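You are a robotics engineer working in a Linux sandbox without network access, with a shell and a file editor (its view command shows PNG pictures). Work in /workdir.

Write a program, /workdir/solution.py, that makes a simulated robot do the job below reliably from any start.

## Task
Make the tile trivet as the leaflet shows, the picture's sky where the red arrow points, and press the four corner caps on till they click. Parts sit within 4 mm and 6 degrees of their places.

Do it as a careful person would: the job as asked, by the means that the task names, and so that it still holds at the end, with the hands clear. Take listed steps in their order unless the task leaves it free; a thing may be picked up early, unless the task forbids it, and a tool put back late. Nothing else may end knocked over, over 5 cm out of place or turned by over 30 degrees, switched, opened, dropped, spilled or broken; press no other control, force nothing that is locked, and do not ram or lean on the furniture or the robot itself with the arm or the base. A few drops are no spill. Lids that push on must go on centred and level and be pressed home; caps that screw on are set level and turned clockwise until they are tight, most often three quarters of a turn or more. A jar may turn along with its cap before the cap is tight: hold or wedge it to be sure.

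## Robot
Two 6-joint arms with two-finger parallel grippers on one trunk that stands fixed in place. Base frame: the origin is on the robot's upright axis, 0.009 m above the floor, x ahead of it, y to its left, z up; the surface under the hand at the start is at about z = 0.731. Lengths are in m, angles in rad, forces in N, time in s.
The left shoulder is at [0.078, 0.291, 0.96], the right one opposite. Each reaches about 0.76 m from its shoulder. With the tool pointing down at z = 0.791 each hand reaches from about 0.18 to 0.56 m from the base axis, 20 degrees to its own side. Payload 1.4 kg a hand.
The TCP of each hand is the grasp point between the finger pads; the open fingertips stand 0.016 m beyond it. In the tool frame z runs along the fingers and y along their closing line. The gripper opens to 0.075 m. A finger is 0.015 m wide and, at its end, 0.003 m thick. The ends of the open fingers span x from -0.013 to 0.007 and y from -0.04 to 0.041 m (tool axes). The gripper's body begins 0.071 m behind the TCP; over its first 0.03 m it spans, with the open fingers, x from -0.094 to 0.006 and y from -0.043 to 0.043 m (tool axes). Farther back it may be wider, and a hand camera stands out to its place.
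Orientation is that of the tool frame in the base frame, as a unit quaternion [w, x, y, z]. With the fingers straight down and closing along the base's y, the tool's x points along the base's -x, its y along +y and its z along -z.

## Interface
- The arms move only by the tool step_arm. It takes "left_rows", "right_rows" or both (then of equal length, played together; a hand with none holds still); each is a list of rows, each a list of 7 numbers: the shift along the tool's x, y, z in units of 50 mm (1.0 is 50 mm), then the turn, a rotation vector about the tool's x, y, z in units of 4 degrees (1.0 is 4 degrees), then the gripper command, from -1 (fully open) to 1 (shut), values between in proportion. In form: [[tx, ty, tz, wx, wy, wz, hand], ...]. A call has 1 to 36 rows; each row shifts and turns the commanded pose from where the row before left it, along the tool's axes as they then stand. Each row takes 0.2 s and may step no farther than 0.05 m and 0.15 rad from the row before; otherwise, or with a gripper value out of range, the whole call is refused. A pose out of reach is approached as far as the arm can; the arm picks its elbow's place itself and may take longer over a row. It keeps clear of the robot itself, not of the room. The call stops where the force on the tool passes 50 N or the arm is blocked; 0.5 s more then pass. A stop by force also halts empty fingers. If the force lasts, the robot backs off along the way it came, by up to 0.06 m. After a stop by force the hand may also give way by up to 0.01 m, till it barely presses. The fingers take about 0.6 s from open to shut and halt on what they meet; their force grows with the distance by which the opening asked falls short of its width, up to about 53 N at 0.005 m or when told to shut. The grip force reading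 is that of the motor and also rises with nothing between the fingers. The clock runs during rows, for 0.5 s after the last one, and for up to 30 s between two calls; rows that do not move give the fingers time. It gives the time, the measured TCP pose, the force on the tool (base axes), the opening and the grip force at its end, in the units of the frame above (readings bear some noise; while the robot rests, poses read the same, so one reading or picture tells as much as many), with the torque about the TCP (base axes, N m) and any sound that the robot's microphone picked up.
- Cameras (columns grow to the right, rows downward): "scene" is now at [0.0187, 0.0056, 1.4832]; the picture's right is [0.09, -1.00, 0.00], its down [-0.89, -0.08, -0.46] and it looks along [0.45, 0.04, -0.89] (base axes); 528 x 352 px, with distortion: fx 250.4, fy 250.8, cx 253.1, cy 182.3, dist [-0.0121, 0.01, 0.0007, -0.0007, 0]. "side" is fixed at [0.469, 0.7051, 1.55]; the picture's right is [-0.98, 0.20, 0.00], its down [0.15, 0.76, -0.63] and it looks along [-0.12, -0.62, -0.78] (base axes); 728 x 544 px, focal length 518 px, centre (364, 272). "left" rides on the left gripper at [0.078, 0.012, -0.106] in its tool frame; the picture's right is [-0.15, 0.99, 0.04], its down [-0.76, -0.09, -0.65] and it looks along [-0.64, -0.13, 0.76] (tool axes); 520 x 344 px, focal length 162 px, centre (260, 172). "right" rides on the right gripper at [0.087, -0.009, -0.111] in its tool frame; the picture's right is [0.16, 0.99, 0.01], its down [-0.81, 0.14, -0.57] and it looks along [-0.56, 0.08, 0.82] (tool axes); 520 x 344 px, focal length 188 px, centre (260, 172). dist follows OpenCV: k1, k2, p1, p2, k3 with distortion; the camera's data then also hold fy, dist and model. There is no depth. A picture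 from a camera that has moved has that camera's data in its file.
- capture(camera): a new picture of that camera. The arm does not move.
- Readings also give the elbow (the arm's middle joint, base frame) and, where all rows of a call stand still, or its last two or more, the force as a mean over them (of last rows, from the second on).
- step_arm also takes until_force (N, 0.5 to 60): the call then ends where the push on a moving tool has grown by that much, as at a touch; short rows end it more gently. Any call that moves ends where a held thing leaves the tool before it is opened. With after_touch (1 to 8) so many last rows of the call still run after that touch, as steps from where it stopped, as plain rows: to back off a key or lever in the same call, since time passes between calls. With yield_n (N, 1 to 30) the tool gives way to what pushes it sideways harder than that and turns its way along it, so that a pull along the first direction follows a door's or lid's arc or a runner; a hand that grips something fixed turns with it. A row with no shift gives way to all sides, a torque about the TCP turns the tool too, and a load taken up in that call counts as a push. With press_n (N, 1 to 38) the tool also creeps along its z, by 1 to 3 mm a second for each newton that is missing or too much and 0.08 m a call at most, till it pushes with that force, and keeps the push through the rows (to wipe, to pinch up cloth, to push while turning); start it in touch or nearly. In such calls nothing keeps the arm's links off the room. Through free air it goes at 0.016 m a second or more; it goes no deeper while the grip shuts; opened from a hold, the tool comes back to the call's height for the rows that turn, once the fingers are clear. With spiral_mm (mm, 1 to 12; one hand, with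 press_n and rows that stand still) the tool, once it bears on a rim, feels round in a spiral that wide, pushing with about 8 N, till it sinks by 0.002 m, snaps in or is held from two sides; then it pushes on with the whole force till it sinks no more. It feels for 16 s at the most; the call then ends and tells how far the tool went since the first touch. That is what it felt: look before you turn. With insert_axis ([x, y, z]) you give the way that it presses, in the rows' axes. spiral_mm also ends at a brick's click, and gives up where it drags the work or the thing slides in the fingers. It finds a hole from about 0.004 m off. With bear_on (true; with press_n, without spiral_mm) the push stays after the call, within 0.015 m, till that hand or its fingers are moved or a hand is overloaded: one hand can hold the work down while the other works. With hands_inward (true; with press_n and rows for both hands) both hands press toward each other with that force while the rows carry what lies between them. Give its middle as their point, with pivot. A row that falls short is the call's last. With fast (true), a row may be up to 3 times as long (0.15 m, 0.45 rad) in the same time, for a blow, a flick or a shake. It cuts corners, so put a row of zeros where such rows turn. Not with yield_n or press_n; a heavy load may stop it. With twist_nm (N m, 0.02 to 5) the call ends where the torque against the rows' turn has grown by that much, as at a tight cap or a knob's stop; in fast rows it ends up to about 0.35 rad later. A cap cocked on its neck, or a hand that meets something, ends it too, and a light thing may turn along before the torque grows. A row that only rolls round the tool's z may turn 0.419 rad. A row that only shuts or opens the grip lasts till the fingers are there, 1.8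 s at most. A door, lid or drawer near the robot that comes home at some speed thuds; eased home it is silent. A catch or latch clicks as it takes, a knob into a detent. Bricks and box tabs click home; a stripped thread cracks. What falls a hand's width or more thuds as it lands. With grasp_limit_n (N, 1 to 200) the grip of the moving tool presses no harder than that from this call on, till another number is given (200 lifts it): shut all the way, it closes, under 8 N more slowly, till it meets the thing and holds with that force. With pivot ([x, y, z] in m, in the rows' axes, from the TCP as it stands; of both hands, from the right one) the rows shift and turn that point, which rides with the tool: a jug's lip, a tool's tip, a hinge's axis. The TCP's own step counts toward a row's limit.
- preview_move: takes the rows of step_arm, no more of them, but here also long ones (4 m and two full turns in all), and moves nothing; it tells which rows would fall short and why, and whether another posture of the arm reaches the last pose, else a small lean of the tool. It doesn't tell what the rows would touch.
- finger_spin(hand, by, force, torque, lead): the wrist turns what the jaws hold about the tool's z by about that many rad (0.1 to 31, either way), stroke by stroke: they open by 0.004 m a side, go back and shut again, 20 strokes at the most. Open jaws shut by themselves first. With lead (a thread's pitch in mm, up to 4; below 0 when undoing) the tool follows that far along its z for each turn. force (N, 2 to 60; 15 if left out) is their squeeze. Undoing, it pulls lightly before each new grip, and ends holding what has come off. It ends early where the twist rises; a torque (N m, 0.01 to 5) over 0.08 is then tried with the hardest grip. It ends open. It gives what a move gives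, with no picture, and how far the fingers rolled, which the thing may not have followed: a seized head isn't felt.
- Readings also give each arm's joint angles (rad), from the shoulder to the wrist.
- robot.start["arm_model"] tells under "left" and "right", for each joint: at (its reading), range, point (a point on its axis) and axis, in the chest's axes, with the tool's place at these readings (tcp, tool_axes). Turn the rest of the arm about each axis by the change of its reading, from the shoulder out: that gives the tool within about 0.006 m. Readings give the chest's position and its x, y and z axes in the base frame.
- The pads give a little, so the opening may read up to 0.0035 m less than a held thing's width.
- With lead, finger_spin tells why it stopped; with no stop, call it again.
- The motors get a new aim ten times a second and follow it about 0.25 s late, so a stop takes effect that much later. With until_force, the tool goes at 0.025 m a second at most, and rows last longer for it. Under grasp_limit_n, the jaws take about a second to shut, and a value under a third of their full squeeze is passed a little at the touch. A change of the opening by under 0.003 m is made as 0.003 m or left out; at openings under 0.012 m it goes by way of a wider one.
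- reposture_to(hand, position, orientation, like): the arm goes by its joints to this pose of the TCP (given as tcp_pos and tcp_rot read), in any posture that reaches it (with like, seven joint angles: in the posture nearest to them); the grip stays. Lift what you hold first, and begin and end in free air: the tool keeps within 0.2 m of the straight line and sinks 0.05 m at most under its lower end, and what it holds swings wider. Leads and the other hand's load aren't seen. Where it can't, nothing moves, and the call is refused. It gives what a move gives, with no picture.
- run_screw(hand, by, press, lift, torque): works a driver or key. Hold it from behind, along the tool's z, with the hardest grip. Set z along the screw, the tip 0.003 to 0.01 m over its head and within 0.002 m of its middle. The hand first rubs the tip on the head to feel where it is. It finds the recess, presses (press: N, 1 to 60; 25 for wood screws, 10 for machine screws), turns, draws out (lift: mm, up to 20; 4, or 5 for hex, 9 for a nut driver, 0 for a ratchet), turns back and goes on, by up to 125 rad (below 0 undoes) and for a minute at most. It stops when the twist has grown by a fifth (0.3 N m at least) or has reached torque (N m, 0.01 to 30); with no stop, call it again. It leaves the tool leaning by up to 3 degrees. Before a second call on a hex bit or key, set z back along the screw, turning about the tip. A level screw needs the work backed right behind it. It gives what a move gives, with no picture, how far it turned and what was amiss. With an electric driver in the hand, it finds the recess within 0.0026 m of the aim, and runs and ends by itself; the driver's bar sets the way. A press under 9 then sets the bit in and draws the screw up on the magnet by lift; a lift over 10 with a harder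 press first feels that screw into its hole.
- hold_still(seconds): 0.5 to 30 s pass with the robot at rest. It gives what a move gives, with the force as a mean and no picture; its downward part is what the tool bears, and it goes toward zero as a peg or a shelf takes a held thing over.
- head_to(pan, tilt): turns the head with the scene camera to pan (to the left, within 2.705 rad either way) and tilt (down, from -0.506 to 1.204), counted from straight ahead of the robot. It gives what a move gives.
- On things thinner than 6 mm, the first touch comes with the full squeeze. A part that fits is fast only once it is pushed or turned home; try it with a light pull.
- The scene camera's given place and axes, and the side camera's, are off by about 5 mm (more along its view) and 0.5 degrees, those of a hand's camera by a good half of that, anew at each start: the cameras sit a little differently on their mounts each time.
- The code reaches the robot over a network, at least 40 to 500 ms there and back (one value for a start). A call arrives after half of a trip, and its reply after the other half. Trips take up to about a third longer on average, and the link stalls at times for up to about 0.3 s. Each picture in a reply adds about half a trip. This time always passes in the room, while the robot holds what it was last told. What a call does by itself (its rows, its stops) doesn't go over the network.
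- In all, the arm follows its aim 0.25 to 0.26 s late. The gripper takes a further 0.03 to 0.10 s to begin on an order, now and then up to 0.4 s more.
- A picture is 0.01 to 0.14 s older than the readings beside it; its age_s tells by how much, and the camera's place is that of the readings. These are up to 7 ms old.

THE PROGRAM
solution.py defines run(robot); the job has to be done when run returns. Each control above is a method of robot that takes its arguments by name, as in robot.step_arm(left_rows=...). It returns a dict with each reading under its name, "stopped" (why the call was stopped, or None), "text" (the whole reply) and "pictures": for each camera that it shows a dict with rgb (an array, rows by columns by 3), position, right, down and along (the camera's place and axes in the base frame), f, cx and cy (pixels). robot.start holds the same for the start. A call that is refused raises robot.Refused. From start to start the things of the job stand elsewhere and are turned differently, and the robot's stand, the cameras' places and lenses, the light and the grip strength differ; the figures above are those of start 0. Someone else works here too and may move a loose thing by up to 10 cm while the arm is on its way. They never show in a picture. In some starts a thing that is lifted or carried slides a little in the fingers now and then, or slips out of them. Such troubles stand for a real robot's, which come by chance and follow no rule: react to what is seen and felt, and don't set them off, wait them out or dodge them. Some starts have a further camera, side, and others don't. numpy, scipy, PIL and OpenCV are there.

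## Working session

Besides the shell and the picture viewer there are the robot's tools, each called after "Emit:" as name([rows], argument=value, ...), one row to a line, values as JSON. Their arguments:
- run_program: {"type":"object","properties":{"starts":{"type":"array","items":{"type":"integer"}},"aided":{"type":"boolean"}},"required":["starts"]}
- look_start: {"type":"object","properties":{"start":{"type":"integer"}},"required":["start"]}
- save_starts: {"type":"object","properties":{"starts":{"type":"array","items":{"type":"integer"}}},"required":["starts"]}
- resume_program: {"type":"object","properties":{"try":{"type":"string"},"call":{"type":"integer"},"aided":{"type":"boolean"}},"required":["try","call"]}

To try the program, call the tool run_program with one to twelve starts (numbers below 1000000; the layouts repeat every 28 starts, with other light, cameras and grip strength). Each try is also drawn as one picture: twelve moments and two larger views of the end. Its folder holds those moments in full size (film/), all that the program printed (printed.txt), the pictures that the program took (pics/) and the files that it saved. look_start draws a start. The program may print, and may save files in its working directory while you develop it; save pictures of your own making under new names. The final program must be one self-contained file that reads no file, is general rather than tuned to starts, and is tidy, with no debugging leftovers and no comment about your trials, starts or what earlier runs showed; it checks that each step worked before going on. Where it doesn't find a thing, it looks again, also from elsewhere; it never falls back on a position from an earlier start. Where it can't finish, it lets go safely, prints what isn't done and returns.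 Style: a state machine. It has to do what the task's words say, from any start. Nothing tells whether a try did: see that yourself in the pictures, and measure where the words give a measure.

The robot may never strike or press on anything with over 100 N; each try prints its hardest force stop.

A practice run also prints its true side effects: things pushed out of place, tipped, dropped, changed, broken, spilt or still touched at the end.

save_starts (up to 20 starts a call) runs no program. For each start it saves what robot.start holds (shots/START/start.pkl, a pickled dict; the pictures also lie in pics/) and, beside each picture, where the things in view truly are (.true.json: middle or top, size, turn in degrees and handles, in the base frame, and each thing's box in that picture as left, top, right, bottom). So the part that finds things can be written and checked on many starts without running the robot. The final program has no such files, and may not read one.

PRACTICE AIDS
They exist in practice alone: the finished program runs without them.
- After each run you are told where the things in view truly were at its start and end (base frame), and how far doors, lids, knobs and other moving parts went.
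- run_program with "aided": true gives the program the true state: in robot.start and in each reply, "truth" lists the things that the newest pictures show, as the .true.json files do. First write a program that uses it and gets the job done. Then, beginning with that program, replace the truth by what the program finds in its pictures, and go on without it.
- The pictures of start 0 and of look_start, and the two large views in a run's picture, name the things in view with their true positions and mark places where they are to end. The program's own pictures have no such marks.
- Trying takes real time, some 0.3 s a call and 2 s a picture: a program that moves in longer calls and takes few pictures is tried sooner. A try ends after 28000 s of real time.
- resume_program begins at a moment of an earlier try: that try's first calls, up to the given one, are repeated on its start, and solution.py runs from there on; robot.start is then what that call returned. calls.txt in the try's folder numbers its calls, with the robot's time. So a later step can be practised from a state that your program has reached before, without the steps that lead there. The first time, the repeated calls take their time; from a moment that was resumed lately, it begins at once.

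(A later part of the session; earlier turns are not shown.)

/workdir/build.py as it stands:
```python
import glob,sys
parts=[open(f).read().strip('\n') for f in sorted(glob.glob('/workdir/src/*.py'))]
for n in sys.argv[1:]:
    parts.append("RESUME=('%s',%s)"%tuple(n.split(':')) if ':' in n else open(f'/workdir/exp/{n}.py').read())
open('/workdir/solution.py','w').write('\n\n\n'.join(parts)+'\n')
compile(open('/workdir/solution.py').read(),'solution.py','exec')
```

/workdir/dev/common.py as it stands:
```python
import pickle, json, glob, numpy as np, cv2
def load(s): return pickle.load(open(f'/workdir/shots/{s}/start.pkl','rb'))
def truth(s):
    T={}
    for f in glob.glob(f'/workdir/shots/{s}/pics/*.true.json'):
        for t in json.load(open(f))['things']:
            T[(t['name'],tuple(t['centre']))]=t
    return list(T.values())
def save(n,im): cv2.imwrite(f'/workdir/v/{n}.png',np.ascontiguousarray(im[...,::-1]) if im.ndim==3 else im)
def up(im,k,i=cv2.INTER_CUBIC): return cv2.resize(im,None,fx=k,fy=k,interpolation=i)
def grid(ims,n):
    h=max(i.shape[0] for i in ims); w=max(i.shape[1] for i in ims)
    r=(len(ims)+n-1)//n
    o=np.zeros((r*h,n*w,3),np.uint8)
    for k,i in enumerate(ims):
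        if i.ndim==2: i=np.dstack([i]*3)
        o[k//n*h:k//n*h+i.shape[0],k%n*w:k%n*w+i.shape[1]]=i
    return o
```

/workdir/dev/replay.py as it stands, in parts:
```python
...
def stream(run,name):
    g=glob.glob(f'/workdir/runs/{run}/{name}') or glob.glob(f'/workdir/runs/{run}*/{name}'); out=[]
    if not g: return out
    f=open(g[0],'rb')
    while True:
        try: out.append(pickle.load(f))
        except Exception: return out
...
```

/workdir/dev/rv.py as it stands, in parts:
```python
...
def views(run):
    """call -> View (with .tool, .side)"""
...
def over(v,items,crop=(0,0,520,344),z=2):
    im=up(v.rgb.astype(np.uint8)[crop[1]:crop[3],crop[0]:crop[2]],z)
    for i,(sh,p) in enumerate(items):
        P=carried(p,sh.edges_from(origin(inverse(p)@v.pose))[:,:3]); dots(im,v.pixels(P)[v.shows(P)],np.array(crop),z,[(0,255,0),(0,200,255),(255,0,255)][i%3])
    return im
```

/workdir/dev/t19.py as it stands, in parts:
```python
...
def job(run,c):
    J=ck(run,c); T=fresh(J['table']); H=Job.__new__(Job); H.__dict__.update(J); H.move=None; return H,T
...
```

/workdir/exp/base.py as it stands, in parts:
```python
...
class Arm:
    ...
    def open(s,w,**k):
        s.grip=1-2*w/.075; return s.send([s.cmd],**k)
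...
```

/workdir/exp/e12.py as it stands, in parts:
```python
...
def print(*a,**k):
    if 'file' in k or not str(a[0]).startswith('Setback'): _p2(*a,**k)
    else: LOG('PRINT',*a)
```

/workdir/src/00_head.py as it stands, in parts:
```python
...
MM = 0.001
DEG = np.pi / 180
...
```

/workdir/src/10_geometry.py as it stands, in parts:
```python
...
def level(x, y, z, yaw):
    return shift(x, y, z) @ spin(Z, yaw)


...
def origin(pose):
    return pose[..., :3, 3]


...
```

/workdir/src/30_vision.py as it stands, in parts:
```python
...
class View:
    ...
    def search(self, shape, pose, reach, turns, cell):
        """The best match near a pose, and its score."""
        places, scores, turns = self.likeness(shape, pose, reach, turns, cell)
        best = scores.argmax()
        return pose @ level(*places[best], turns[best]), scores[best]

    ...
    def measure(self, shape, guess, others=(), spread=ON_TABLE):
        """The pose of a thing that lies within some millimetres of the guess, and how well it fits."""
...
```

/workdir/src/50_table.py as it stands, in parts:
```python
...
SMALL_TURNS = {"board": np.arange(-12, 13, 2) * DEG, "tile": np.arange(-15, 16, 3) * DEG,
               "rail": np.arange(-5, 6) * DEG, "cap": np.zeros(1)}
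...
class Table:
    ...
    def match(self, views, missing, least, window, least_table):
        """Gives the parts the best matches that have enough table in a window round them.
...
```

```bash
cd /workdir && for a in 155 250 412 542 613; do ./lg 030_start8 $((a-7)) $((a+9)) | grep -v "STATE\|search" | cut -c1-100 | tr '\n' ';'; echo; echo; done | head -6;  ./lg 030_start8 188 197 | cut -c1-100 | tr '\n' ';'; echo; ./lg 030_start8 940 1030 'FOUND|DROP|TOP|search cap|fit cap|move'; ./lg 030_start9 120 145 'FOUND|DROP|TOP|PRINT|pick|grip'
```

```text
148 go [-0.9 -0.8 -15] left [1.7 1.2 -0.1] [-0.3 -0.4 0];149 go [1.7 1.2 -0.1] left [0.5 -0.8 0.7] [-0.1 0.1 0.3];150 grip 0.0 13.9 [1.1 0.2 0.6];151 go [0 0 20] left [0.5 -0.7 0] [0.1 -0.3 0];152 fit cap [-0.4 0.1 0 0 0 0] 0.59;152 put_down;152 travel right [393.7 -367.3 803.9] [-0.6 0.5 2.3 0.2 0.7 -1.7];154 go [-0.7 0.7 0] left [-0.7 -0.1 0.2] [0.2 -0.3 0.5];155 go [-0.7 -0.1 -40.8] left [-3.1 2.5 -12.5] [0.5 -0.4 -0.2];155 PRINT something lies under the cap;156 go [0 0 30] left [2.7 -1.3 10.7] [-0.3 0.2 -0.3];157 go [2.7 -1.3 10.7] left [0.9 -0.1 1.6] [-0.1 0.1 0.1];157 put_down;157 travel right [395.2 -345.9 805.8] [-0.4 0.3 2.3 0.2 0.7 1.1];159 go [-0.7 -2.5 -0.8] left [0 2 -0.6] [-0.1 0 0.6];160 go [0 2 -41.6] left [0.8 0.3 0.7] [0.1 0 -0.6];160 touch_down;161 nudge [0 0 -5.3] -> [2.4 -0.6 -2.4] [0.4 -0.3 -0.3] [-1.2 0.5 2.6];162 nudge [0 0 -2] -> [1.5 0 -0.2] [0.2 -0.3 -0.3] [0 0 3.3];162 let_go;163 grip 33.9 34.0 [-0.8 0.4 -1.7];164 go [0 0 25] left [2.4 -1.4 3.2] [0.6 -0.2 -0.8];164 travel right [200 -560 976] [-1.1 0.2 1.6 1.3 0 -0.1];

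243 go [0.9 0.8 0.3] left [-1.2 -1.6 -0.3] [0.4 0.2 0.2];244 go [-1.2 -1.6 -0.3] left [0.3 -0.8 0.8] [0.1 -0.5 0.2];245 grip 0.0 13.9 [-0.2 -0.5 -0.1];246 go [0 0 20] left [-0.3 0.1 -0.7] [0 0.1 0];247 fit cap [-0.4 -0.2 0 0 0 0] 0.46;247 put_down;247 travel right [367.3 -327.1 803.1] [-0.3 1.1 1.3 1.4 0.3 -0.4];249 go [-0.6 0.6 1.2] left [-0.4 0.8 -0.4] [0 -0.2 0];250 go [-0.4 0.8 -41.4] left [-0.7 0.3 -9] [0.2 0.2 0];250 PRINT something lies under the cap;251 go [0 0 30] left [1.4 -0.9 9.3] [-0.2 -0.2 0];252 go [1.4 -0.9 9.3] left [-0.4 -0.5 0.3] [-0.1 -0.1 0.1];252 put_down;252 travel right [376.3 -325.6 806.3] [-0.3 0.2 2.4 0.1 0.7 1.1];254 go [1 0.7 -2] left [0.8 0 0.6] [0 -0.2 -0.2];255 go [0.8 0 -40.4] left [-2 0.6 -0.5] [-0.1 -0.1 0];255 touch_down;256 nudge [0 0 -6] -> [-0.8 0.6 -4.6] [-0.1 -0.1 0] [-1.6 0.2 3.7];257 nudge [0 0 -2] -> [0 -0.1 -0.3] [-0.1 0.1 0.2] [-2.3 -1.8 7.3];257 let_go;258 grip 33.9 34.0 [0.1 0.1 -0.7];259 go [0 0 25] left [0.3 0 2.6] [-0.1 0.1 0];259 travel right [200 -560 976] [-1.1 0.2 1.6 1.3 0 -0.1];

405 fit cap [0.1 -0.6 0 0 0 0] 0.62;406 go [1.9 -0.5 -15.7] left [0.9 -0.4 0.2] [0.2 0 0.4];407 grip 0.0 13.6 [0.9 0.5 0.4];408 go [0 0 20] left [0.6 -0.1 1.7] [0.2 -0.1 0.1];409 fit cap [-2.1 -0.6 0 0 0 0] 0.54;409 put_down;409 travel right [387.2 -329.1 801.7] [-0.4 1 1.3 1.3 0.4 -0.6];411 go [-0.5 0.2 -0.4] left [-0.3 0.3 0.4] [0.1 0.1 -0.2];412 go [-0.3 0.3 -40.6] left [0.5 0.3 -11.6] [-0.5 -0.6 0];412 PRINT something lies under the cap;413 go [0 0 30] left [0.1 -0.2 11.6] [0.3 0.3 0];414 go [0.1 -0.2 11.6] left [1.1 -0.5 0.9] [0.1 -0.1 -0.1];414 put_down;414 travel right [378.8 -354.6 807.4] [0.1 0.2 2.5 0 -0.7 -1];416 go [-1 -1.1 -2.8] left [-1.2 -0.7 0.7] [0.6 0.3 -0.2];417 go [-1.2 -0.7 -40.3] left [2.5 1.4 0.2] [-0.6 0.1 0.1];417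 touch_down;418 nudge [0 0 -5.8] -> [2.3 -0.1 -4.2] [-0.3 -0.3 0.3] [-0.5 0.2 1.8];419 nudge [0 0 -2] -> [1.2 -0.5 -0.1] [-0.2 -0.4 0.4] [-0.6 0.1 0.5];419 let_go;420 grip 33.6 33.7 [-0.2 0 -1];421 go [0 0 25] left [2.4 0.1 2.5] [-0.6 -0.4 0.5];421 travel right [200 -560 976] [-1.1 0.2 1.6 1.3 0 -0.1];

188 fit cap [-0.2 0.7 0 0 0 0] 0.87;188 put_down;188 travel right [392.7 -347.6 802.6] [-0.6 0.5 2.3 0.1 0.7 -1.8];190 go [-0.5 1.9 -0.4] left [-0.4 0.6 -1.1] [-0.1 -0.1 -0.1];191 go [-0.4 0.6 -42.1] left [-2.4 -1.6 -3.5] [-0.1 -1.2 -0.7];191 touch_down;192 nudge [0 0 -6] -> [-0.3 0.3 -0.9] [-0.1 0 -0.4] [-3.2 1.4 8.5];193 nudge [0 0 -2] -> [0 0 -0.3] [0 0 0] [-4.1 1.1 11.1];193 let_go;194 grip 33.9 33.3 [-6.3 5.8 2.7];195 go [0 0 25] left [-5 5.1 11.2] [2.1 0.8 1.8];196 go [-5 5.1 11.2] left [0.9 0.9 1.8] [0.5 0.8 0.1];196 STATE survey cap t=346 real=288;196 travel right [200 -560 976] [-1.1 0.2 1.6 1.3 0 -0.1];
942 DROP [360 -340 744]
946 FOUND 1 0.68 cap none
952 FOUND 3 0.68 cap none
979 FOUND 10 0.5 cap 254,-398,0 0 0.50
989 TOP [0.3 -1 0] [254 -398 744]
989 STATE move_over cap t=1667 real=1372
989 STATE move 4.14 right cap [254 -398] 0 -> [380 -360] -90 tilt 15.0
992 search cap [-3 4.5 0] 0.47
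992 fit cap [-0.1 0.1 0 0 0 0] 0.36
992 search cap [-4.5 1.5 0] 0.52
992 fit cap [-0.5 1.2 0 0 0 0] 0.38
997 FOUND 1 0.68 cap none
1003 FOUND 3 0.68 cap none
1030 FOUND 10 0.5 cap none
125 grip 0.0 14.8 [0.1 0.9 0.1]
128 PRINT stopped in row 15 (right hand): the held thing left the tool; the commanded pose is now the measured one
129 grip 6.0 6.1 [0 0 -0.1]
133 FOUND 1 0.68 cap 309,-462,0 0 0.89
133 pick
140 grip 0.0 16.9 [-0.5 0.1 -0.3]
145 grip 26.9 27.0 [0.1 0.1 -0.2]
145 DROP [340 -440 737.6]
```

```bash
cd /workdir && python build.py rec && cat dev/end.py | head -30; df -h /workdir | tail -1
```

```text
"""end.py RUN...: offsets of parts from their places by the last truth (aided runs)"""
from rv import *
names='sun cloud balloon birds peak ridge basket house swan boat fir'.split()
for run in sys.argv[1:]:
    last=[r['truth'] for n,name,k,r in records(run) if name=='capture' and k['camera']=='scene' and r.get('truth')][-1]
    tr=last['things'] if isinstance(last,dict) else last
    b=[t for t in tr if 'board' in t['name']][0]; k=(b['size'][0]+b['size'][1])/.436; B=level(*b['centre'],b['yaw']*DEG); o=[]
    for i,n in enumerate(names):
        for t in tr:
            if t['name']==n+' tile':
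                p=origin(inverse(B)@shift(*t['centre']))[:2]/MM-k*GRID*np.array([i%4-1.5,1-i//4]); o.append('%.1f,%.1f'%tuple(p))
    print(run,'k %.3f'%k,b['yaw'],' | '.join(o))
/dev/vda        252G   36G   46G  44% /
```

Emit:
run_program(starts=[68,81,45,47,48,49,52,54])

```text
start 68: the program ran to its end; ended at 1510 s after 1147 calls; force stops 0; side effects: none; picture: runs/031_start68/film.png
truly, at the start (base frame, m): trivet board middle [0.509, -0.063, 0.761], turned 166.0 degrees; short rail middle [0.398, 0.225, 0.75], turned -82.0 degrees; long rail middle [0.266, -0.059, 0.75], turned -90.0 degrees; short rail middle [0.365, -0.415, 0.75], turned -77.0 degrees; long rail middle [0.357, -0.051, 0.75], turned -101.0 degrees; sun tile middle [0.487, -0.275, 0.748], turned 5.0 degrees; cloud tile middle [0.427, -0.378, 0.748], turned 134.0 degrees; balloon tile middle [0.681, 0.274, 0.748], turned 113.0 degrees; birds tile middle [0.549, 0.108, 0.748], turned 92.0 degrees; ridge tile middle [0.573, 0.215, 0.748], turned 13.0 degrees; basket tile middle [0.516, -0.414, 0.748], turned 53.0 degrees; house tile middle [0.495, 0.193, 0.748], turned -97.0 degrees; swan tile middle [0.556, -0.317, 0.748], turned -106.0 degrees; boat tile middle [0.653, 0.148, 0.748], turned -1.0 degrees; fir tile middle [0.279, -0.369, 0.748], turned -180.0 degrees; flower tile middle [0.599, 0.305, 0.748], turned -158.0 degrees
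truly, at the end (base frame, m): trivet board middle [0.415, -0.049, 0.761], turned -164.0 degrees; short rail middle [0.314, -0.079, 0.764], turned -74.0 degrees; long rail middle [0.438, -0.128, 0.764], turned -164.0 degrees; short rail middle [0.517, -0.021, 0.764], turned -74.0 degrees; long rail middle [0.393, 0.03, 0.764], turned -164.0 degrees; sun tile middle [0.498, -0.076, 0.762], turned -164.0 degrees; cloud tile middle [0.453, -0.089, 0.762], turned -164.0 degrees; balloon tile middle [0.408, -0.102, 0.762], turned -164.0 degrees; birds tile middle [0.359, -0.116, 0.762], turned -164.0 degrees; peak tile middle [0.485, -0.031, 0.762], turned -164.0 degrees; ridge tile middle [0.44, -0.044, 0.762], turned -164.0 degrees; basket tile middle [0.395, -0.057, 0.762], turned -164.0 degrees; house tile middle [0.346, -0.071, 0.762], turned -164.0 degrees; swan tile middle [0.472, 0.014, 0.762], turned -164.0 degrees; boat tile middle [0.427, 0.001, 0.762], turned -164.0 degrees; fir tile middle [0.382, -0.012, 0.762], turned -164.0 degrees

start 81: the program ran to its end; ended at 1641 s after 1214 calls; force stops 0; side effects: none; picture: runs/031_start81/film.png
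truly, at the start (base frame, m): trivet board middle [0.434, 0.04, 0.758], turned 96.0 degrees; short rail middle [0.312, -0.022, 0.747], turned -87.0 degrees; long rail middle [0.252, 0.095, 0.747], turned -83.0 degrees; short rail middle [0.314, 0.259, 0.747], turned -96.0 degrees; long rail middle [0.399, -0.292, 0.747], turned -84.0 degrees; sun tile middle [0.474, -0.297, 0.745], turned 159.0 degrees; cloud tile middle [0.404, 0.219, 0.745], turned -109.0 degrees; balloon tile middle [0.342, -0.374, 0.745], turned 176.0 degrees; birds tile middle [0.56, -0.456, 0.745], turned -4.0 degrees; peak tile middle [0.612, -0.347, 0.745], turned -58.0 degrees; ridge tile middle [0.588, -0.066, 0.745], turned 88.0 degrees; basket tile middle [0.439, 0.428, 0.745], turned -27.0 degrees; house tile middle [0.38, 0.317, 0.745], turned 166.0 degrees; swan tile middle [0.576, 0.029, 0.745], turned -165.0 degrees; boat tile middle [0.244, 0.264, 0.745], turned 47.0 degrees; fir tile middle [0.545, 0.447, 0.745], turned -13.0 degrees
truly, at the end (base frame, m): trivet board middle [0.434, 0.04, 0.758], turned 96.0 degrees; short rail middle [0.445, -0.067, 0.761], turned -174.0 degrees; long rail middle [0.517, 0.049, 0.761], turned -84.0 degrees; short rail middle [0.422, 0.147, 0.761], turned 6.0 degrees; long rail middle [0.35, 0.031, 0.761], turned 96.0 degrees; sun tile middle [0.392, -0.039, 0.759], turned 96.0 degrees; cloud tile middle [0.387, 0.009, 0.759], turned 96.0 degrees; balloon tile middle [0.382, 0.057, 0.759], turned 96.0 degrees; birds tile middle [0.376, 0.108, 0.759], turned 96.0 degrees; peak tile middle [0.44, -0.034, 0.759], turned 96.0 degrees; ridge tile middle [0.435, 0.014, 0.759], turned 96.0 degrees; basket tile middle [0.43, 0.062, 0.759],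 turned 96.0 degrees; house tile middle [0.424, 0.112, 0.759], turned 96.0 degrees; swan tile middle [0.488, -0.029, 0.759], turned 96.0 degrees; boat tile middle [0.482, 0.019, 0.759], turned 96.0 degrees; fir tile middle [0.477, 0.067, 0.759], turned 96.0 degrees
Setback: stopped in row 3 (right hand): the held thing left the tool; the commanded pose is now the measured one
Setback: stopped in row 13 (left hand): the held thing left the tool; the commanded pose is now the measured one

start 45: the program ran to its end; ended at 1631 s after 1164 calls; force stops 0; side effects: none; picture: runs/031_start45/film.png
truly, at the start (base frame, m): trivet board middle [0.486, 0.057, 0.759], turned -84.0 degrees; short rail middle [0.311, 0.347, 0.749], turned -74.0 degrees; long rail middle [0.348, -0.216, 0.749], turned -97.0 degrees; short rail middle [0.265, 0.1, 0.749], turned -82.0 degrees; long rail middle [0.325, 0.03, 0.749], turned -83.0 degrees; sun tile middle [0.59, -0.423, 0.747], turned 20.0 degrees; cloud tile middle [0.372, 0.474, 0.747], turned 127.0 degrees; balloon tile middle [0.474, -0.223, 0.747], turned 60.0 degrees; birds tile middle [0.615, -0.084, 0.747], turned 5.0 degrees; peak tile middle [0.469, -0.123, 0.747], turned 108.0 degrees; ridge tile middle [0.611, -0.256, 0.747], turned 133.0 degrees; basket tile middle [0.225, 0.41, 0.747], turned 8.0 degrees; house tile middle [0.494, 0.372, 0.747], turned 22.0 degrees; swan tile middle [0.488, 0.274, 0.747], turned -164.0 degrees; boat tile middle [0.64, 0.331, 0.747], turned -10.0 degrees; fir tile middle [0.58, 0.235, 0.747], turned -149.0 degrees
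truly, at the end (base frame, m): trivet board middle [0.428, 0.088, 0.759], turned -119.0 degrees; short rail middle [0.476, 0.176, 0.762], turned -29.0 degrees; long rail middle [0.359, 0.125, 0.762], turned -119.0 degrees; short rail middle [0.38, 0.0, 0.762], turned -29.0 degrees; long rail middle [0.496, 0.051, 0.762], turned 61.0 degrees; sun tile middle [0.501, 0.126, 0.76], turned -119.0 degrees; cloud tile middle [0.48, 0.087, 0.76], turned -119.0 degrees; balloon tile middle [0.458, 0.048, 0.76], turned -119.0 degrees; birds tile middle [0.436, 0.007, 0.76], turned -119.0 degrees; peak tile middle [0.462, 0.148, 0.76], turned -119.0 degrees; ridge tile middle [0.441, 0.109, 0.76], turned -119.0 degrees; basket tile middle [0.419, 0.069, 0.76], turned -119.0 degrees; house tile middle [0.397, 0.029, 0.76], turned -119.0 degrees; swan tile middle [0.423, 0.169, 0.76], turned -119.0 degrees; boat tile middle [0.402, 0.13, 0.76], turned -119.0 degrees; fir tile middle [0.38, 0.091, 0.76], turned -118.0 degrees
Setback: the hand does not get over the tile 1 of row 1

start 47: the program ran to its end; ended at 1822 s after 1233 calls; force stops 0; side effects: none; picture: runs/031_start47/film.png
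truly, at the start (base frame, m): trivet board middle [0.482, -0.108, 0.754], turned -81.0 degrees; short rail middle [0.277, 0.156, 0.743], turned -73.0 degrees; long rail middle [0.276, -0.044, 0.743], turned -82.0 degrees; short rail middle [0.448, -0.449, 0.743], turned 89.0 degrees; long rail middle [0.352, -0.127, 0.743], turned -81.0 degrees; sun tile middle [0.654, -0.353, 0.741], turned 31.0 degrees; cloud tile middle [0.366, 0.301, 0.741], turned -39.0 degrees; balloon tile middle [0.375, -0.439, 0.741], turned -53.0 degrees; birds tile middle [0.576, 0.244, 0.741], turned 77.0 degrees; peak tile middle [0.553, -0.551, 0.741], turned -45.0 degrees; ridge tile middle [0.543, -0.413, 0.741], turned 143.0 degrees; basket tile middle [0.508, -0.291, 0.741], turned -64.0 degrees; house tile middle [0.476, 0.134, 0.741], turned 10.0 degrees; swan tile middle [0.563, 0.091, 0.741], turned 54.0 degrees; boat tile middle [0.376, -0.34, 0.741], turned -172.0 degrees; fir tile middle [0.438, 0.224, 0.741], turned 38.0 degrees
truly, at the end (base frame, m): trivet board middle [0.473, -0.104, 0.754], turned -77.0 degrees; short rail middle [0.498, -0.207, 0.757], turned -167.0 degrees; long rail middle [0.553, -0.085, 0.757], turned 103.0 degrees; short rail middle [0.448, 0.0, 0.757], turned -167.0 degrees; long rail middle [0.392, -0.123, 0.757], turned -77.0 degrees; sun tile middle [0.504, -0.021, 0.755], turned -77.0 degrees; cloud tile middle [0.515, -0.067, 0.755], turned -77.0 degrees; balloon tile middle [0.526, -0.114, 0.755], turned -77.0 degrees; birds tile middle [0.537, -0.163, 0.755], turned -77.0 degrees; peak tile middle [0.457, -0.032, 0.755], turned -77.0 degrees; ridge tile middle [0.468, -0.078, 0.755], turned -77.0 degrees; basket tile middle [0.479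, -0.125, 0.755], turned -76.0 degrees; house tile middle [0.491, -0.174, 0.755], turned -77.0 degrees; swan tile middle [0.411, -0.043, 0.755], turned -77.0 degrees; boat tile middle [0.422, -0.089, 0.755], turned -77.0 degrees; fir tile middle [0.433, -0.136, 0.755], turned -76.0 degrees

start 48: the program ran to its end; ended at 1642 s after 1275 calls; force stops 0; side effects: none; picture: runs/031_start48/film.png
truly, at the start (base frame, m): trivet board middle [0.517, 0.106, 0.754], turned -91.0 degrees; short rail middle [0.355, 0.18, 0.743], turned 79.0 degrees; long rail middle [0.323, -0.063, 0.743], turned -92.0 degrees; short rail middle [0.286, 0.157, 0.743], turned -86.0 degrees; long rail middle [0.424, 0.412, 0.743], turned 78.0 degrees; sun tile middle [0.694, 0.451, 0.741], turned -101.0 degrees; cloud tile middle [0.593, 0.407, 0.741], turned 88.0 degrees; balloon tile middle [0.637, 0.321, 0.741], turned 79.0 degrees; birds tile middle [0.453, -0.266, 0.741], turned -137.0 degrees; peak tile middle [0.514, 0.42, 0.741], turned 86.0 degrees; ridge tile middle [0.478, 0.34, 0.741], turned -115.0 degrees; basket tile middle [0.594, -0.107, 0.741], turned 81.0 degrees; house tile middle [0.481, -0.19, 0.741], turned -135.0 degrees; swan tile middle [0.54, 0.508, 0.741], turned 151.0 degrees; boat tile middle [0.35, -0.357, 0.741], turned 37.0 degrees; fir tile middle [0.272, -0.233, 0.741], turned 155.0 degrees
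truly, at the end (base frame, m): trivet board middle [0.455, 0.083, 0.754], turned -103.0 degrees; short rail middle [0.479, 0.186, 0.757], turned 167.0 degrees; long rail middle [0.375, 0.101, 0.757], turned 77.0 degrees; short rail middle [0.431, -0.02, 0.757], turned -13.0 degrees; long rail middle [0.535, 0.064, 0.757], turned 77.0 degrees; sun tile middle [0.519, 0.142, 0.755], turned -103.0 degrees; cloud tile middle [0.508, 0.096, 0.755], turned -103.0 degrees; balloon tile middle [0.498, 0.05, 0.755], turned -103.0 degrees; birds tile middle [0.487, 0.003, 0.755], turned -103.0 degrees; peak tile middle [0.473, 0.153, 0.755], turned -103.0 degrees; ridge tile middle [0.463, 0.107, 0.755], turned -103.0 degrees; basket tile middle [0.452, 0.061, 0.755], turned -103.0 degrees; house tile middle [0.44, 0.012, 0.755], turned -103.0 degrees; swan tile middle [0.427, 0.163, 0.755], turned -103.0 degrees; boat tile middle [0.417, 0.117, 0.755], turned -103.0 degrees; fir tile middle [0.406, 0.071, 0.755], turned -103.0 degrees
Setback: the tile 3 of row 1 is not where it was seen
Setback: the long rail does not come to rest over its place

start 49: the program ran to its end; ended at 1753 s after 1307 calls; force stops 0; side effects: none; picture: runs/031_start49/film.png
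truly, at the start (base frame, m): trivet board middle [0.463, 0.075, 0.76], turned -91.0 degrees; short rail middle [0.378, 0.373, 0.749], turned -93.0 degrees; long rail middle [0.25, 0.076, 0.749], turned -92.0 degrees; short rail middle [0.343, -0.194, 0.749], turned -95.0 degrees; long rail middle [0.294, -0.009, 0.749], turned -94.0 degrees; sun tile middle [0.42, -0.132, 0.747], turned 84.0 degrees; cloud tile middle [0.306, 0.275, 0.747], turned 152.0 degrees; balloon tile middle [0.571, -0.242, 0.747], turned -99.0 degrees; birds tile middle [0.645, 0.305, 0.747], turned 24.0 degrees; peak tile middle [0.546, 0.353, 0.747], turned 96.0 degrees; ridge tile middle [0.588, -0.144, 0.747], turned -11.0 degrees; basket tile middle [0.519, -0.339, 0.747], turned -25.0 degrees; house tile middle [0.462, 0.299, 0.747], turned 100.0 degrees; swan tile middle [0.474, -0.232, 0.747], turned 6.0 degrees; boat tile middle [0.438, 0.368, 0.747], turned 88.0 degrees; fir tile middle [0.502, 0.44, 0.747], turned -78.0 degrees
truly, at the end (base frame, m): trivet board middle [0.436, 0.088, 0.76], turned -105.0 degrees; short rail middle [0.466, 0.197, 0.764], turned 165.0 degrees; long rail middle [0.521, 0.064, 0.764], turned 75.0 degrees; short rail middle [0.406, -0.022, 0.764], turned 165.0 degrees; long rail middle [0.351, 0.111, 0.764], turned -105.0 degrees; sun tile middle [0.506, 0.149, 0.761], turned -105.0 degrees; cloud tile middle [0.493, 0.1, 0.761], turned -105.0 degrees; balloon tile middle [0.48, 0.051, 0.761], turned -105.0 degrees; birds tile middle [0.466, -0.001, 0.761], turned -105.0 degrees; peak tile middle [0.457, 0.163, 0.761], turned -105.0 degrees; ridge tile middle [0.445, 0.114, 0.761], turned -105.0 degrees; basket tile middle [0.432, 0.065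, 0.761], turned -105.0 degrees; house tile middle [0.417, 0.013, 0.761], turned -105.0 degrees; swan tile middle [0.408, 0.176, 0.761], turned -105.0 degrees; boat tile middle [0.396, 0.127, 0.761], turned -105.0 degrees; fir tile middle [0.382, 0.078, 0.761], turned -105.0 degrees
Setback: the tile 2 of row 1 is not where it was seen
Setback: the tile 3 of row 1 does not come to rest over its place

start 52: the program ran to its end; ended at 1589 s after 1019 calls; force stops 0; side effects: none; picture: runs/031_start52/film.png
truly, at the start (base frame, m): trivet board middle [0.482, 0.033, 0.754], turned -91.0 degrees; short rail middle [0.347, 0.265, 0.744], turned -74.0 degrees; long rail middle [0.29, -0.051, 0.744], turned -83.0 degrees; short rail middle [0.378, -0.245, 0.744], turned -107.0 degrees; long rail middle [0.325, 0.045, 0.744], turned -87.0 degrees; sun tile middle [0.553, 0.286, 0.742], turned 62.0 degrees; cloud tile middle [0.512, 0.35, 0.742], turned 98.0 degrees; balloon tile middle [0.503, -0.126, 0.742], turned 85.0 degrees; birds tile middle [0.616, 0.338, 0.742], turned -9.0 degrees; peak tile middle [0.645, -0.231, 0.742], turned -129.0 degrees; ridge tile middle [0.634, -0.144, 0.742], turned 76.0 degrees; basket tile middle [0.408, 0.428, 0.742], turned -116.0 degrees; house tile middle [0.272, 0.306, 0.742], turned -164.0 degrees; swan tile middle [0.502, -0.284, 0.742], turned -40.0 degrees; boat tile middle [0.448, 0.34, 0.742], turned 22.0 degrees; fir tile middle [0.532, -0.209, 0.742], turned 24.0 degrees
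truly, at the end (base frame, m): trivet board middle [0.437, 0.165, 0.759], turned -82.0 degrees; short rail middle [0.423, 0.264, 0.764], turned 8.0 degrees; long rail middle [0.44, -0.003, 0.751], turned 0.0 degrees; short rail middle [0.378, -0.245, 0.744], turned -107.0 degrees; long rail middle [0.323, 0.045, 0.744], turned -87.0 degrees; sun tile middle [0.481, 0.25, 0.742], turned 77.0 degrees; cloud tile middle [0.329, 0.419, 0.742], turned 0.0 degrees; balloon tile middle [0.503, -0.126, 0.742], turned 85.0 degrees; birds tile middle [0.616, 0.338, 0.742], turned -9.0 degrees; peak tile middle [0.645, -0.231, 0.742], turned -129.0 degrees; ridge tile middle [0.634, -0.144, 0.742], turned 76.0 degrees; basket tile middle [0.408, 0.428, 0.742], turned -116.0 degrees; house tile middle [0.272, 0.306, 0.742], turned -164.0 degrees; swan tile middle [0.502, -0.284, 0.742], turned -40.0 degrees; boat tile middle [0.393, 0.364, 0.742], turned 150.0 degrees; fir tile middle [0.532, -0.209, 0.742], turned 24.0 degrees
Setback: something is in the hand's way
Setback: something lies under the short rail
Setback: something lies under the short rail
Setback: something is in the hand's way
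Setback: the board is not where it was
Setback: something is in the hand's way
Setback: the short rail is not where it was seen
Setback: the board is not where it was
Setback: the board is not where it was
Setback: the board is not where it was
Setback: something is in the hand's way
Setback: the board is not where it was
Setback: the board is not where it was
Setback: the board is not where it was
Setback: the board is not where it was
Setback: the board is not where it was
Not done: short rail, long rail, tile 1 of row 1, tile 2 of row 1, tile 3 of row 1, tile 4 of row 1, tile 1 of row 2, tile 2 of row 2, tile 3 of row 2, tile 4 of row 2, tile 1 of row 3, tile 2 of row 3, tile 3 of row 3, tile 4 of row 3, long rail, cap, cap, cap, cap

start 54: the program ran to its end; ended at 1814 s after 1230 calls; force stops 0; side effects: none; picture: runs/031_start54/film.png
truly, at the start (base frame, m): trivet board middle [0.452, -0.067, 0.762], turned -73.0 degrees; short rail middle [0.253, -0.122, 0.751], turned 97.0 degrees; long rail middle [0.328, 0.167, 0.751], turned 102.0 degrees; short rail middle [0.419, -0.309, 0.751], turned -80.0 degrees; long rail middle [0.323, -0.086, 0.751], turned -71.0 degrees; sun tile middle [0.374, 0.211, 0.749], turned 122.0 degrees; cloud tile middle [0.488, -0.317, 0.749], turned -33.0 degrees; balloon tile middle [0.466, 0.246, 0.749], turned 180.0 degrees; birds tile middle [0.583, -0.27, 0.749], turned 110.0 degrees; peak tile middle [0.639, -0.187, 0.749], turned -84.0 degrees; ridge tile middle [0.45, -0.512, 0.749], turned -71.0 degrees; basket tile middle [0.555, 0.219, 0.749], turned -156.0 degrees; house tile middle [0.352, 0.312, 0.749], turned 28.0 degrees; swan tile middle [0.325, -0.396, 0.749], turned 70.0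 degrees; boat tile middle [0.483, -0.438, 0.749], turned -118.0 degrees; fir tile middle [0.625, -0.346, 0.749], turned 57.0 degrees
truly, at the end (base frame, m): trivet board middle [0.452, -0.068, 0.761], turned -73.0 degrees; short rail middle [0.422, 0.032, 0.764], turned -163.0 degrees; long rail middle [0.375, -0.09, 0.764], turned 107.0 degrees; short rail middle [0.482, -0.167, 0.764], turned 17.0 degrees; long rail middle [0.529, -0.044, 0.764], turned -73.0 degrees; sun tile middle [0.477, 0.014, 0.762], turned -73.0 degrees; cloud tile middle [0.491, -0.03, 0.762], turned -73.0 degrees; balloon tile middle [0.504, -0.074, 0.762], turned -73.0 degrees; birds tile middle [0.518, -0.121, 0.762], turned -73.0 degrees; peak tile middle [0.433, 0.001, 0.762], turned -73.0 degrees; ridge tile middle [0.446, -0.043, 0.762], turned -73.0 degrees; basket tile middle [0.46, -0.088, 0.762], turned -73.0 degrees; house tile middle [0.474, -0.135, 0.762], turned -73.0 degrees; swan tile middle [0.389, -0.012, 0.762], turned -73.0 degrees; boat tile middle [0.402, -0.057, 0.762], turned -73.0 degrees; fir tile middle [0.416, -0.101, 0.762], turned -73.0 degrees
Setback: the long rail does not come to rest over its place
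Setback: the row's last tile does not go in
```

```bash
cd /workdir && ./sb 031 | cut -c1-300; ./lg 031_start52 85 560 'STATE (move|build|draw|look|feel)|PRINT|FOUND' | sed -E 's/STATE //; s/ t=.*//; s/([0-9][0-9])\.[0-9]+/\1/g' | cut -c1-110
```

```text
== 031_start45 snaps 4: 322 notover t1r1;
== 031_start47 snaps 4: 
== 031_start48 snaps 4: 389 t3r1 notthere;995 long rail does not come to rest over its place;
== 031_start49 snaps 4: 317 t2r1 notthere;411 t3r1 does not come to rest over its place;
== 031_start52 snaps 0: 180 blocked;201 something lies under short rail;206 something lies under short rail;266 blocked;440 board is not where it was;499 blocked;534 short rail notthere;584 board is not where it was;615 board is not where it was;647 board is not where it was;713 blocked;797 board is
== 031_start54 snaps 4: 232 long rail does not come to rest over its place;971 row's last tile does not go in;
== 031_start68 snaps 4: 
== 031_start81 snaps 4: 327 SLIP;781 SLIP;
89 FOUND 1 0.68 t1r1 545,290,0 63 0.90; t2r1 506,354,0 102 0.95; t3r1 498,-122,0 87 0.96; t4r1 610,342,0 -6 0.
89 feel_board short rail
103 feel_board short rail
118 move_board short rail
118 move -52 left board [476 35] -90 -> [433 50] -80 tilt -0.0
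134 build short rail
134 move 0.03 left short rail [282 -30] -83 -> [416 152] 15 tilt -0.0
180 PRINT Setback: something is in the hand's way
187 move_over short rail
187 move 4.24 left short rail [418 154] 16 -> [480 240] -15 tilt -0.0
201 PRINT Setback: something lies under the short rail
206 PRINT Setback: something lies under the short rail
218 build short rail
218 move 0.08 left short rail [378 298] -75 -> [536 236] -30 tilt -0.0
266 PRINT Setback: something is in the hand's way
273 move_over short rail
273 move 4.79 left short rail [536 235] -30 -> [540 440] 15 tilt -10
296 FOUND 1 0.68 t1r1 801,-181,0 -75 0.75; t2r1 506,355,0 96 0.73; t2r3 441,342,0 18 0.70
296 move_over short rail
296 move 5.31 left tile 2 of row 1 [506 355] 96 -> [320 420] 0 tilt 15
317 FOUND 1 0.68 t2r3 none
317 look_around short rail
323 FOUND 3 0.68 t2r3 none
348 FOUND 10 0.5 t2r3 441,342,0 21 0.50
348 move_over short rail
348 move 4.58 left tile 2 of row 3 [442 342] 21 -> [380 360] 150 tilt -10
377 move_board short rail
377 move -48 left board [509 228] -110 -> [484 201] -106 tilt -0.0
391 build short rail
391 move 0.03 left short rail [338 266] -73 -> [515 302] -16 tilt -0.0
427 build short rail
427 move 0.18 left short rail [540 439] 15 -> [459 110] -16 tilt -5.0
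440 PRINT Setback: the board is not where it was
452 build short rail
452 move 0.03 left short rail [441 58] -15 -> [460 110] -16 tilt -0.0
499 PRINT Setback: something is in the hand's way
506 move_over short rail
506 move 4.36 left short rail [458 106] -16 -> [440 0] -150 tilt -0.0
531 build short rail
531 move 0.03 left short rail [439 0] -150 -> [462 116] -17 tilt -0.0
534 PRINT Setback: the short rail is not where it was seen
539 FOUND 1 0.68 short rail 469,-58,0 35 0.89; cap 453,-106,0 0 0.68
539 move_over short rail
539 move 4.21 right short rail [470 -58] 35 -> [440 -40] 30 tilt -0.0
558 build short rail
558 move 0.03 left short rail [439 -39] 30 -> [462 116] 163 tilt -0.0
```

View /workdir/runs/031_start52/film.png

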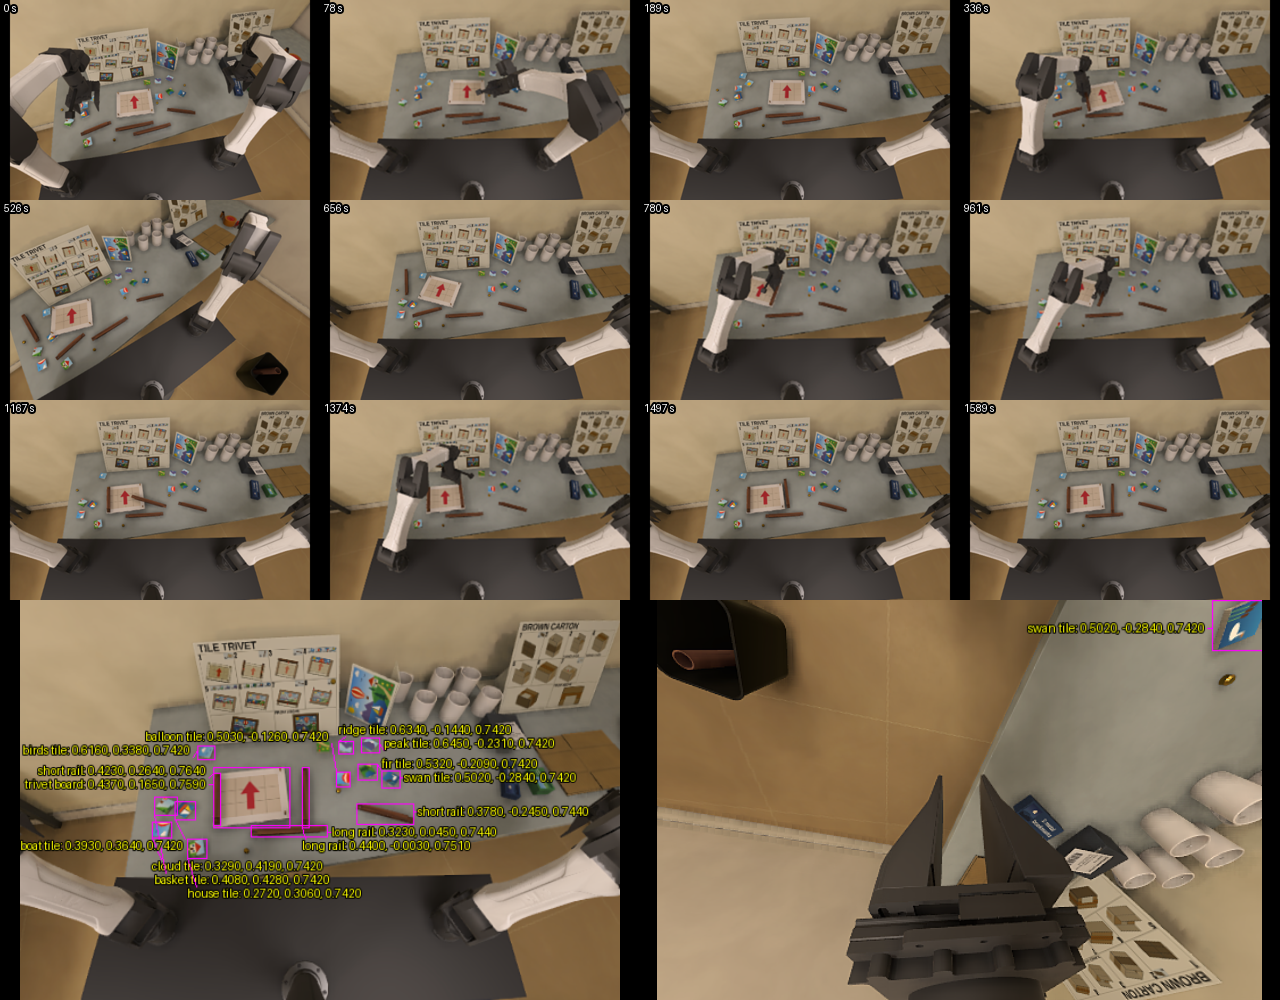

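```bash
cd /workdir && grep FOUND runs/031_start52/log.txt | head -1 | tail -c 260; cd dev; cat t7.py | head -20; ls ../shots | tr '\n' ' '; cat > t24.py <<'E'
from t19 import *
V=views('031_start52'); H,T=job('031_start52',89)
v=V[89]
rails=[p for p in T.parts if p.shape.kind=='rail']
for x,y,t in (.340,.268,-74),(.283,-.048,-83),(.371,-.242,-107),(.318,.048,-87):
    for p in rails[0],rails[2]:
        pose,s=v.search(p.shape,level(x,y,T.height,t*DEG),0.04,SMALL_TURNS['rail'],3*MM); q,sh=v.measure(p.shape,pose)
        print(p.name,np.round(origin(pose)[:2]/MM),round(s,2),round(sh,2),end=' | ')
    print()
cv2.imwrite('/workdir/v/a.png',over(v,[(p.shape,p.pose) for p in rails],(130,150,370,260),5)[...,::-1])
E
python t24.py
```

```text
t3r3 528,-204,0 26 0.94; t4r3 626,-62,0 180 0.86; short rail 281,-30,0 -83 0.91; short rail 337,266,0 -73 0.89; long rail 317,46,0 -85 0.91; long rail 366,-258,0 72 0.68; cap 453,-106,0 0 0.90; cap 565,-318,0 0 0.84; cap 494,494,0 0 0.84; cap 258,164,0 0 0.79
from rv import *
import sys
def fresh(T):
    N=Table(T.arms,T.unit/MM,T.board.pose); T.board.shape=N.board.shape
    for p,q in zip(T.parts,N.parts):
        p.shape=q.shape; p.__dict__.setdefault('sighting',p.pose)
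        if p.slot is not None: T.board.shape=T.board.shape.joined(p.shape,p.slot)
    for k,v in N.__dict__.items(): T.__dict__.setdefault(k,v)
    T.find_fixtures(); return T
if __name__=='__main__':
  for run,calls,name in ('023_start13',(715,717,725,727,739,741,759,699,701),'tile 4 of row 2'),('018_start13',(577,579,596,598),'tile 1 of row 2'):
    V=views(run)
    for c in calls:
        J=ck(run,c); T=fresh(J['table']); p=[p for p in T.parts if p.name==name][0]; v=V[c]
        H=Job.__new__(Job); H.__dict__.update(J); H.ungauged=[]; t=time.time(); n=len(T.rests(p))
        try: H.locate(v,p,0.025)
        except Setback as e: print(c,e); continue
        q=p.pose; print(c,n,np.round((origin(q)-UP*T.height)/MM),np.round(q[2,:2]/DEG),'%.1fs'%(time.time()-t),end=' ')
        if run[:3]=='023':
            s=H.plan(); m=H.move; print(s.__name__,round(m.cost,1),np.round(easiest_grasp(T,p,q[None]),1),np.round(origin(inverse(T.board.pose)@q)/MM),np.round(origin(inverse(T.board.pose)@m.goal)/MM),end='')
0 1 10 11 12 13 14 15 16 17 18 19 2 20 21 22 23 24 25 26 27 28 29 3 30 31 32 33 34 35 36 37 38 39 4 5 6 7 8 9 short rail [338. 264.] 0.9 0.69 | long rail [337. 267.] 0.69 0.44 | 
short rail [281. -30.] 0.91 0.59 | long rail [283. -51.] 0.93 0.65 | 
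short rail [ 371. -242.] 0.88 0.62 | long rail [ 366. -259.] 0.69 0.44 | 
short rail [317.  66.] 0.88 0.65 | long rail [318.  45.] 0.91 0.74 | 
```

View /workdir/v/a.png

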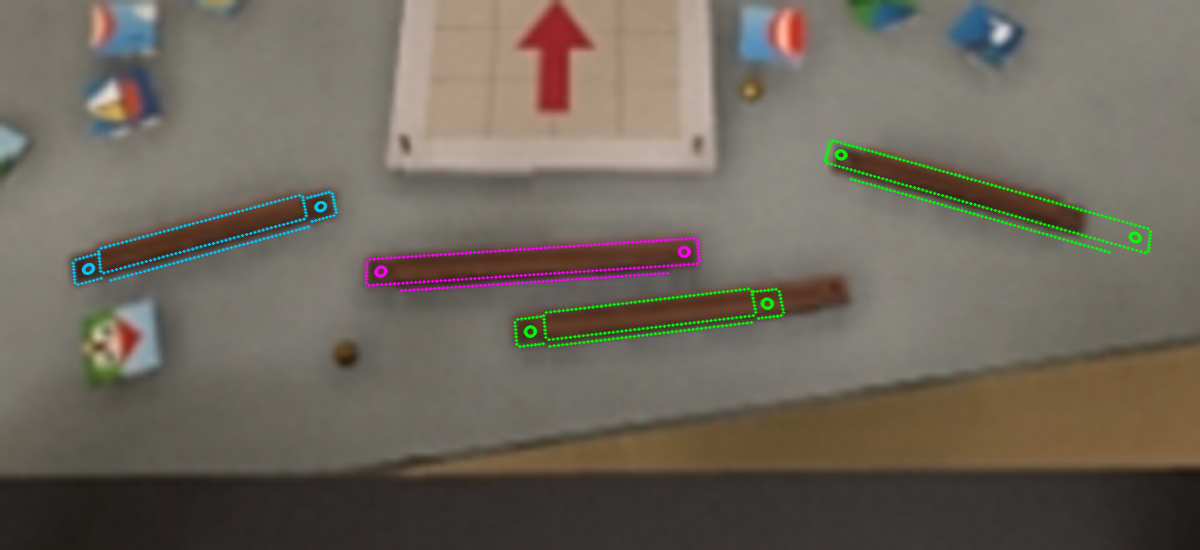

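```bash
cd /workdir/dev && cat > t25.py <<'E'
from t19 import *
import re
def one(run):
    V=views(run); L=open(f'/workdir/runs/{run}/log.txt').read().split('\n'); out=[]
    fits=[f for f in stream(f'/workdir/runs/{run}/fits.pkl') if f[1]=='rail']
    H,T=job(run,89); shapes=[T.parts[12].shape,T.parts[14].shape]
    for i,l in enumerate(L):
        m=re.match(r'(\d+) +STATE +move .* (short|long) rail',l)
        if m:
            f=[f for f in fits if f[0]>int(m[1])]
            if not f: continue
            c,pose=f[0][0],f[0][6]; v=V[c]; r=[]
            for sh in shapes:
                g,s=v.search(sh,pose,(0.03,0.004),SMALL_TURNS['rail'][3:8],3*MM); q,share=v.measure(sh,g); r.append((s,share))
            out.append('%s%d %.2f/%.2f'%(m[2][0].upper(),c,r[1][0]-r[0][0],r[1][1]-r[0][1]))
    return run+' '+'; '.join(out[:8])
from multiprocessing import Pool
for o in Pool(2).map(one,[os.path.basename(r) for r in sorted(glob.glob('/workdir/runs/031*')+glob.glob('/workdir/runs/029*'))]): print(o)
E
python t25.py
```

```text
multiprocessing.pool.RemoteTraceback: 
"""
Traceback (most recent call last):
  File "/workdir/dev/t25.py", line 5, in one
    fits=[f for f in stream(f'/workdir/runs/{run}/fits.pkl') if f[1]=='rail']
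                     ~~~~~~^^^^^^^^^^^^^^^^^^^^^^^^^^^^^^^^^
TypeError: stream() missing 1 required positional argument: 'name'
"""

The above exception was the direct cause of the following exception:

Traceback (most recent call last):
  File "/workdir/dev/t25.py", line 18, in <module>
    for o in Pool(2).map(one,[os.path.basename(r) for r in sorted(glob.glob('/workdir/runs/031*')+glob.glob('/workdir/runs/029*'))]): print(o)
             ~~~~~~~~~~~^^^^^^^^^^^^^^^^^^^^^^^^^^^^^^^^^^^^^^^^^^^^^^^^^^^^^^^^^^^^^^^^^^^^^^^^^^^^^^^^^^^^^^^^^^^^^^^^^^^^^^^^^^^^
TypeError: stream() missing 1 required positional argument: 'name'
```

```bash
cd /workdir/dev && grep -n -A6 "def stream" replay.py; sed -i "s#stream(f'/workdir/runs/{run}/fits.pkl')#stream(run,'fits')#" t25.py; python t25.py 2>&1 | tail -16
```

```text
4:def stream(run,name):
5-    g=glob.glob(f'/workdir/runs/{run}/{name}') or glob.glob(f'/workdir/runs/{run}*/{name}'); out=[]
6-    if not g: return out
7-    f=open(g[0],'rb')
8-    while True:
9-        try: out.append(pickle.load(f))
10-        except Exception: return out
029_start10 
029_start11 
029_start16 
029_start4 
029_start8 
029_start9 
031_start45 
031_start47 
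031_start48 
031_start49 
031_start52 
031_start54 
031_start68 
031_start81 
```

```bash
cd /workdir/dev && sed -i "s#stream(run,'fits')#stream(run,'fits.pkl')#" t25.py; python t25.py 2>&1 | tail -16 | sed 's/0\././g; s/_start/_/'
```

```text
029_10 S118 -.07/-.12; S154 -.11/-.21; S162 -.14/-.16; L196 -.02/.13; L897 .02/.18
029_11 S116 -.03/-.01; S150 -.17/-.22; S170 -.03/-.11; S206 -.03/-.02; L289 -.00/.23; L1042 .04/.20
029_16 S115 -.04/-.07; S153 -.04/.00; S173 -.03/-.04; L214 .04/.20; L883 .05/.21
029_4 S115 -.08/-.08; S134 -.09/-.13; S167 -.13/-.14; S207 -.17/-.15; L245 -.03/.11; L973 .02/.16
029_8 S118 -.12/-.10; S151 -.18/-.22; L184 .04/.24; L912 .03/.20
029_9 S117 -.04/-.01; L137 .01/.18; S190 -.09/-.13; S223 -.05/-.07; S247 -.07/-.07; L285 .02/.22; L1007 .03/.17
031_45 L142 -.02/.24; S175 -.15/-.14; S237 -.14/-.15; L271 .02/.22; L979 .02/.27
031_47 S129 -.09/-.13; S174 -.05/-.09; L216 -.02/.21; L995 .04/.18
031_48 S148 -.12/-.21; S180 -.13/-.17; L231 -.00/.16; L954 .01/.17; L1018 .04/.16
031_49 S136 -.11/-.12; S171 -.16/-.17; L210 -.04/.14; L986 .03/.19
031_52 S137 .04/.11; S190 .03/.03; S221 .01/-.03; S276 .00/-.06; S394 -.17/-.21; S430 .03/.12; S455 .03/.14; S509 .01/.00
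031_54 S116 -.13/-.27; S153 -.13/-.13; L192 -.02/.13; L248 -.02/.16; L1043 .03/.16
031_68 L124 .02/.14; S176 -.17/-.29; S214 -.03/-.04; L251 .05/.14; L976 .04/.17
031_81 S115 -.13/-.21; S152 -.04/-.04; L186 .03/.14; L991 .04/.23
```

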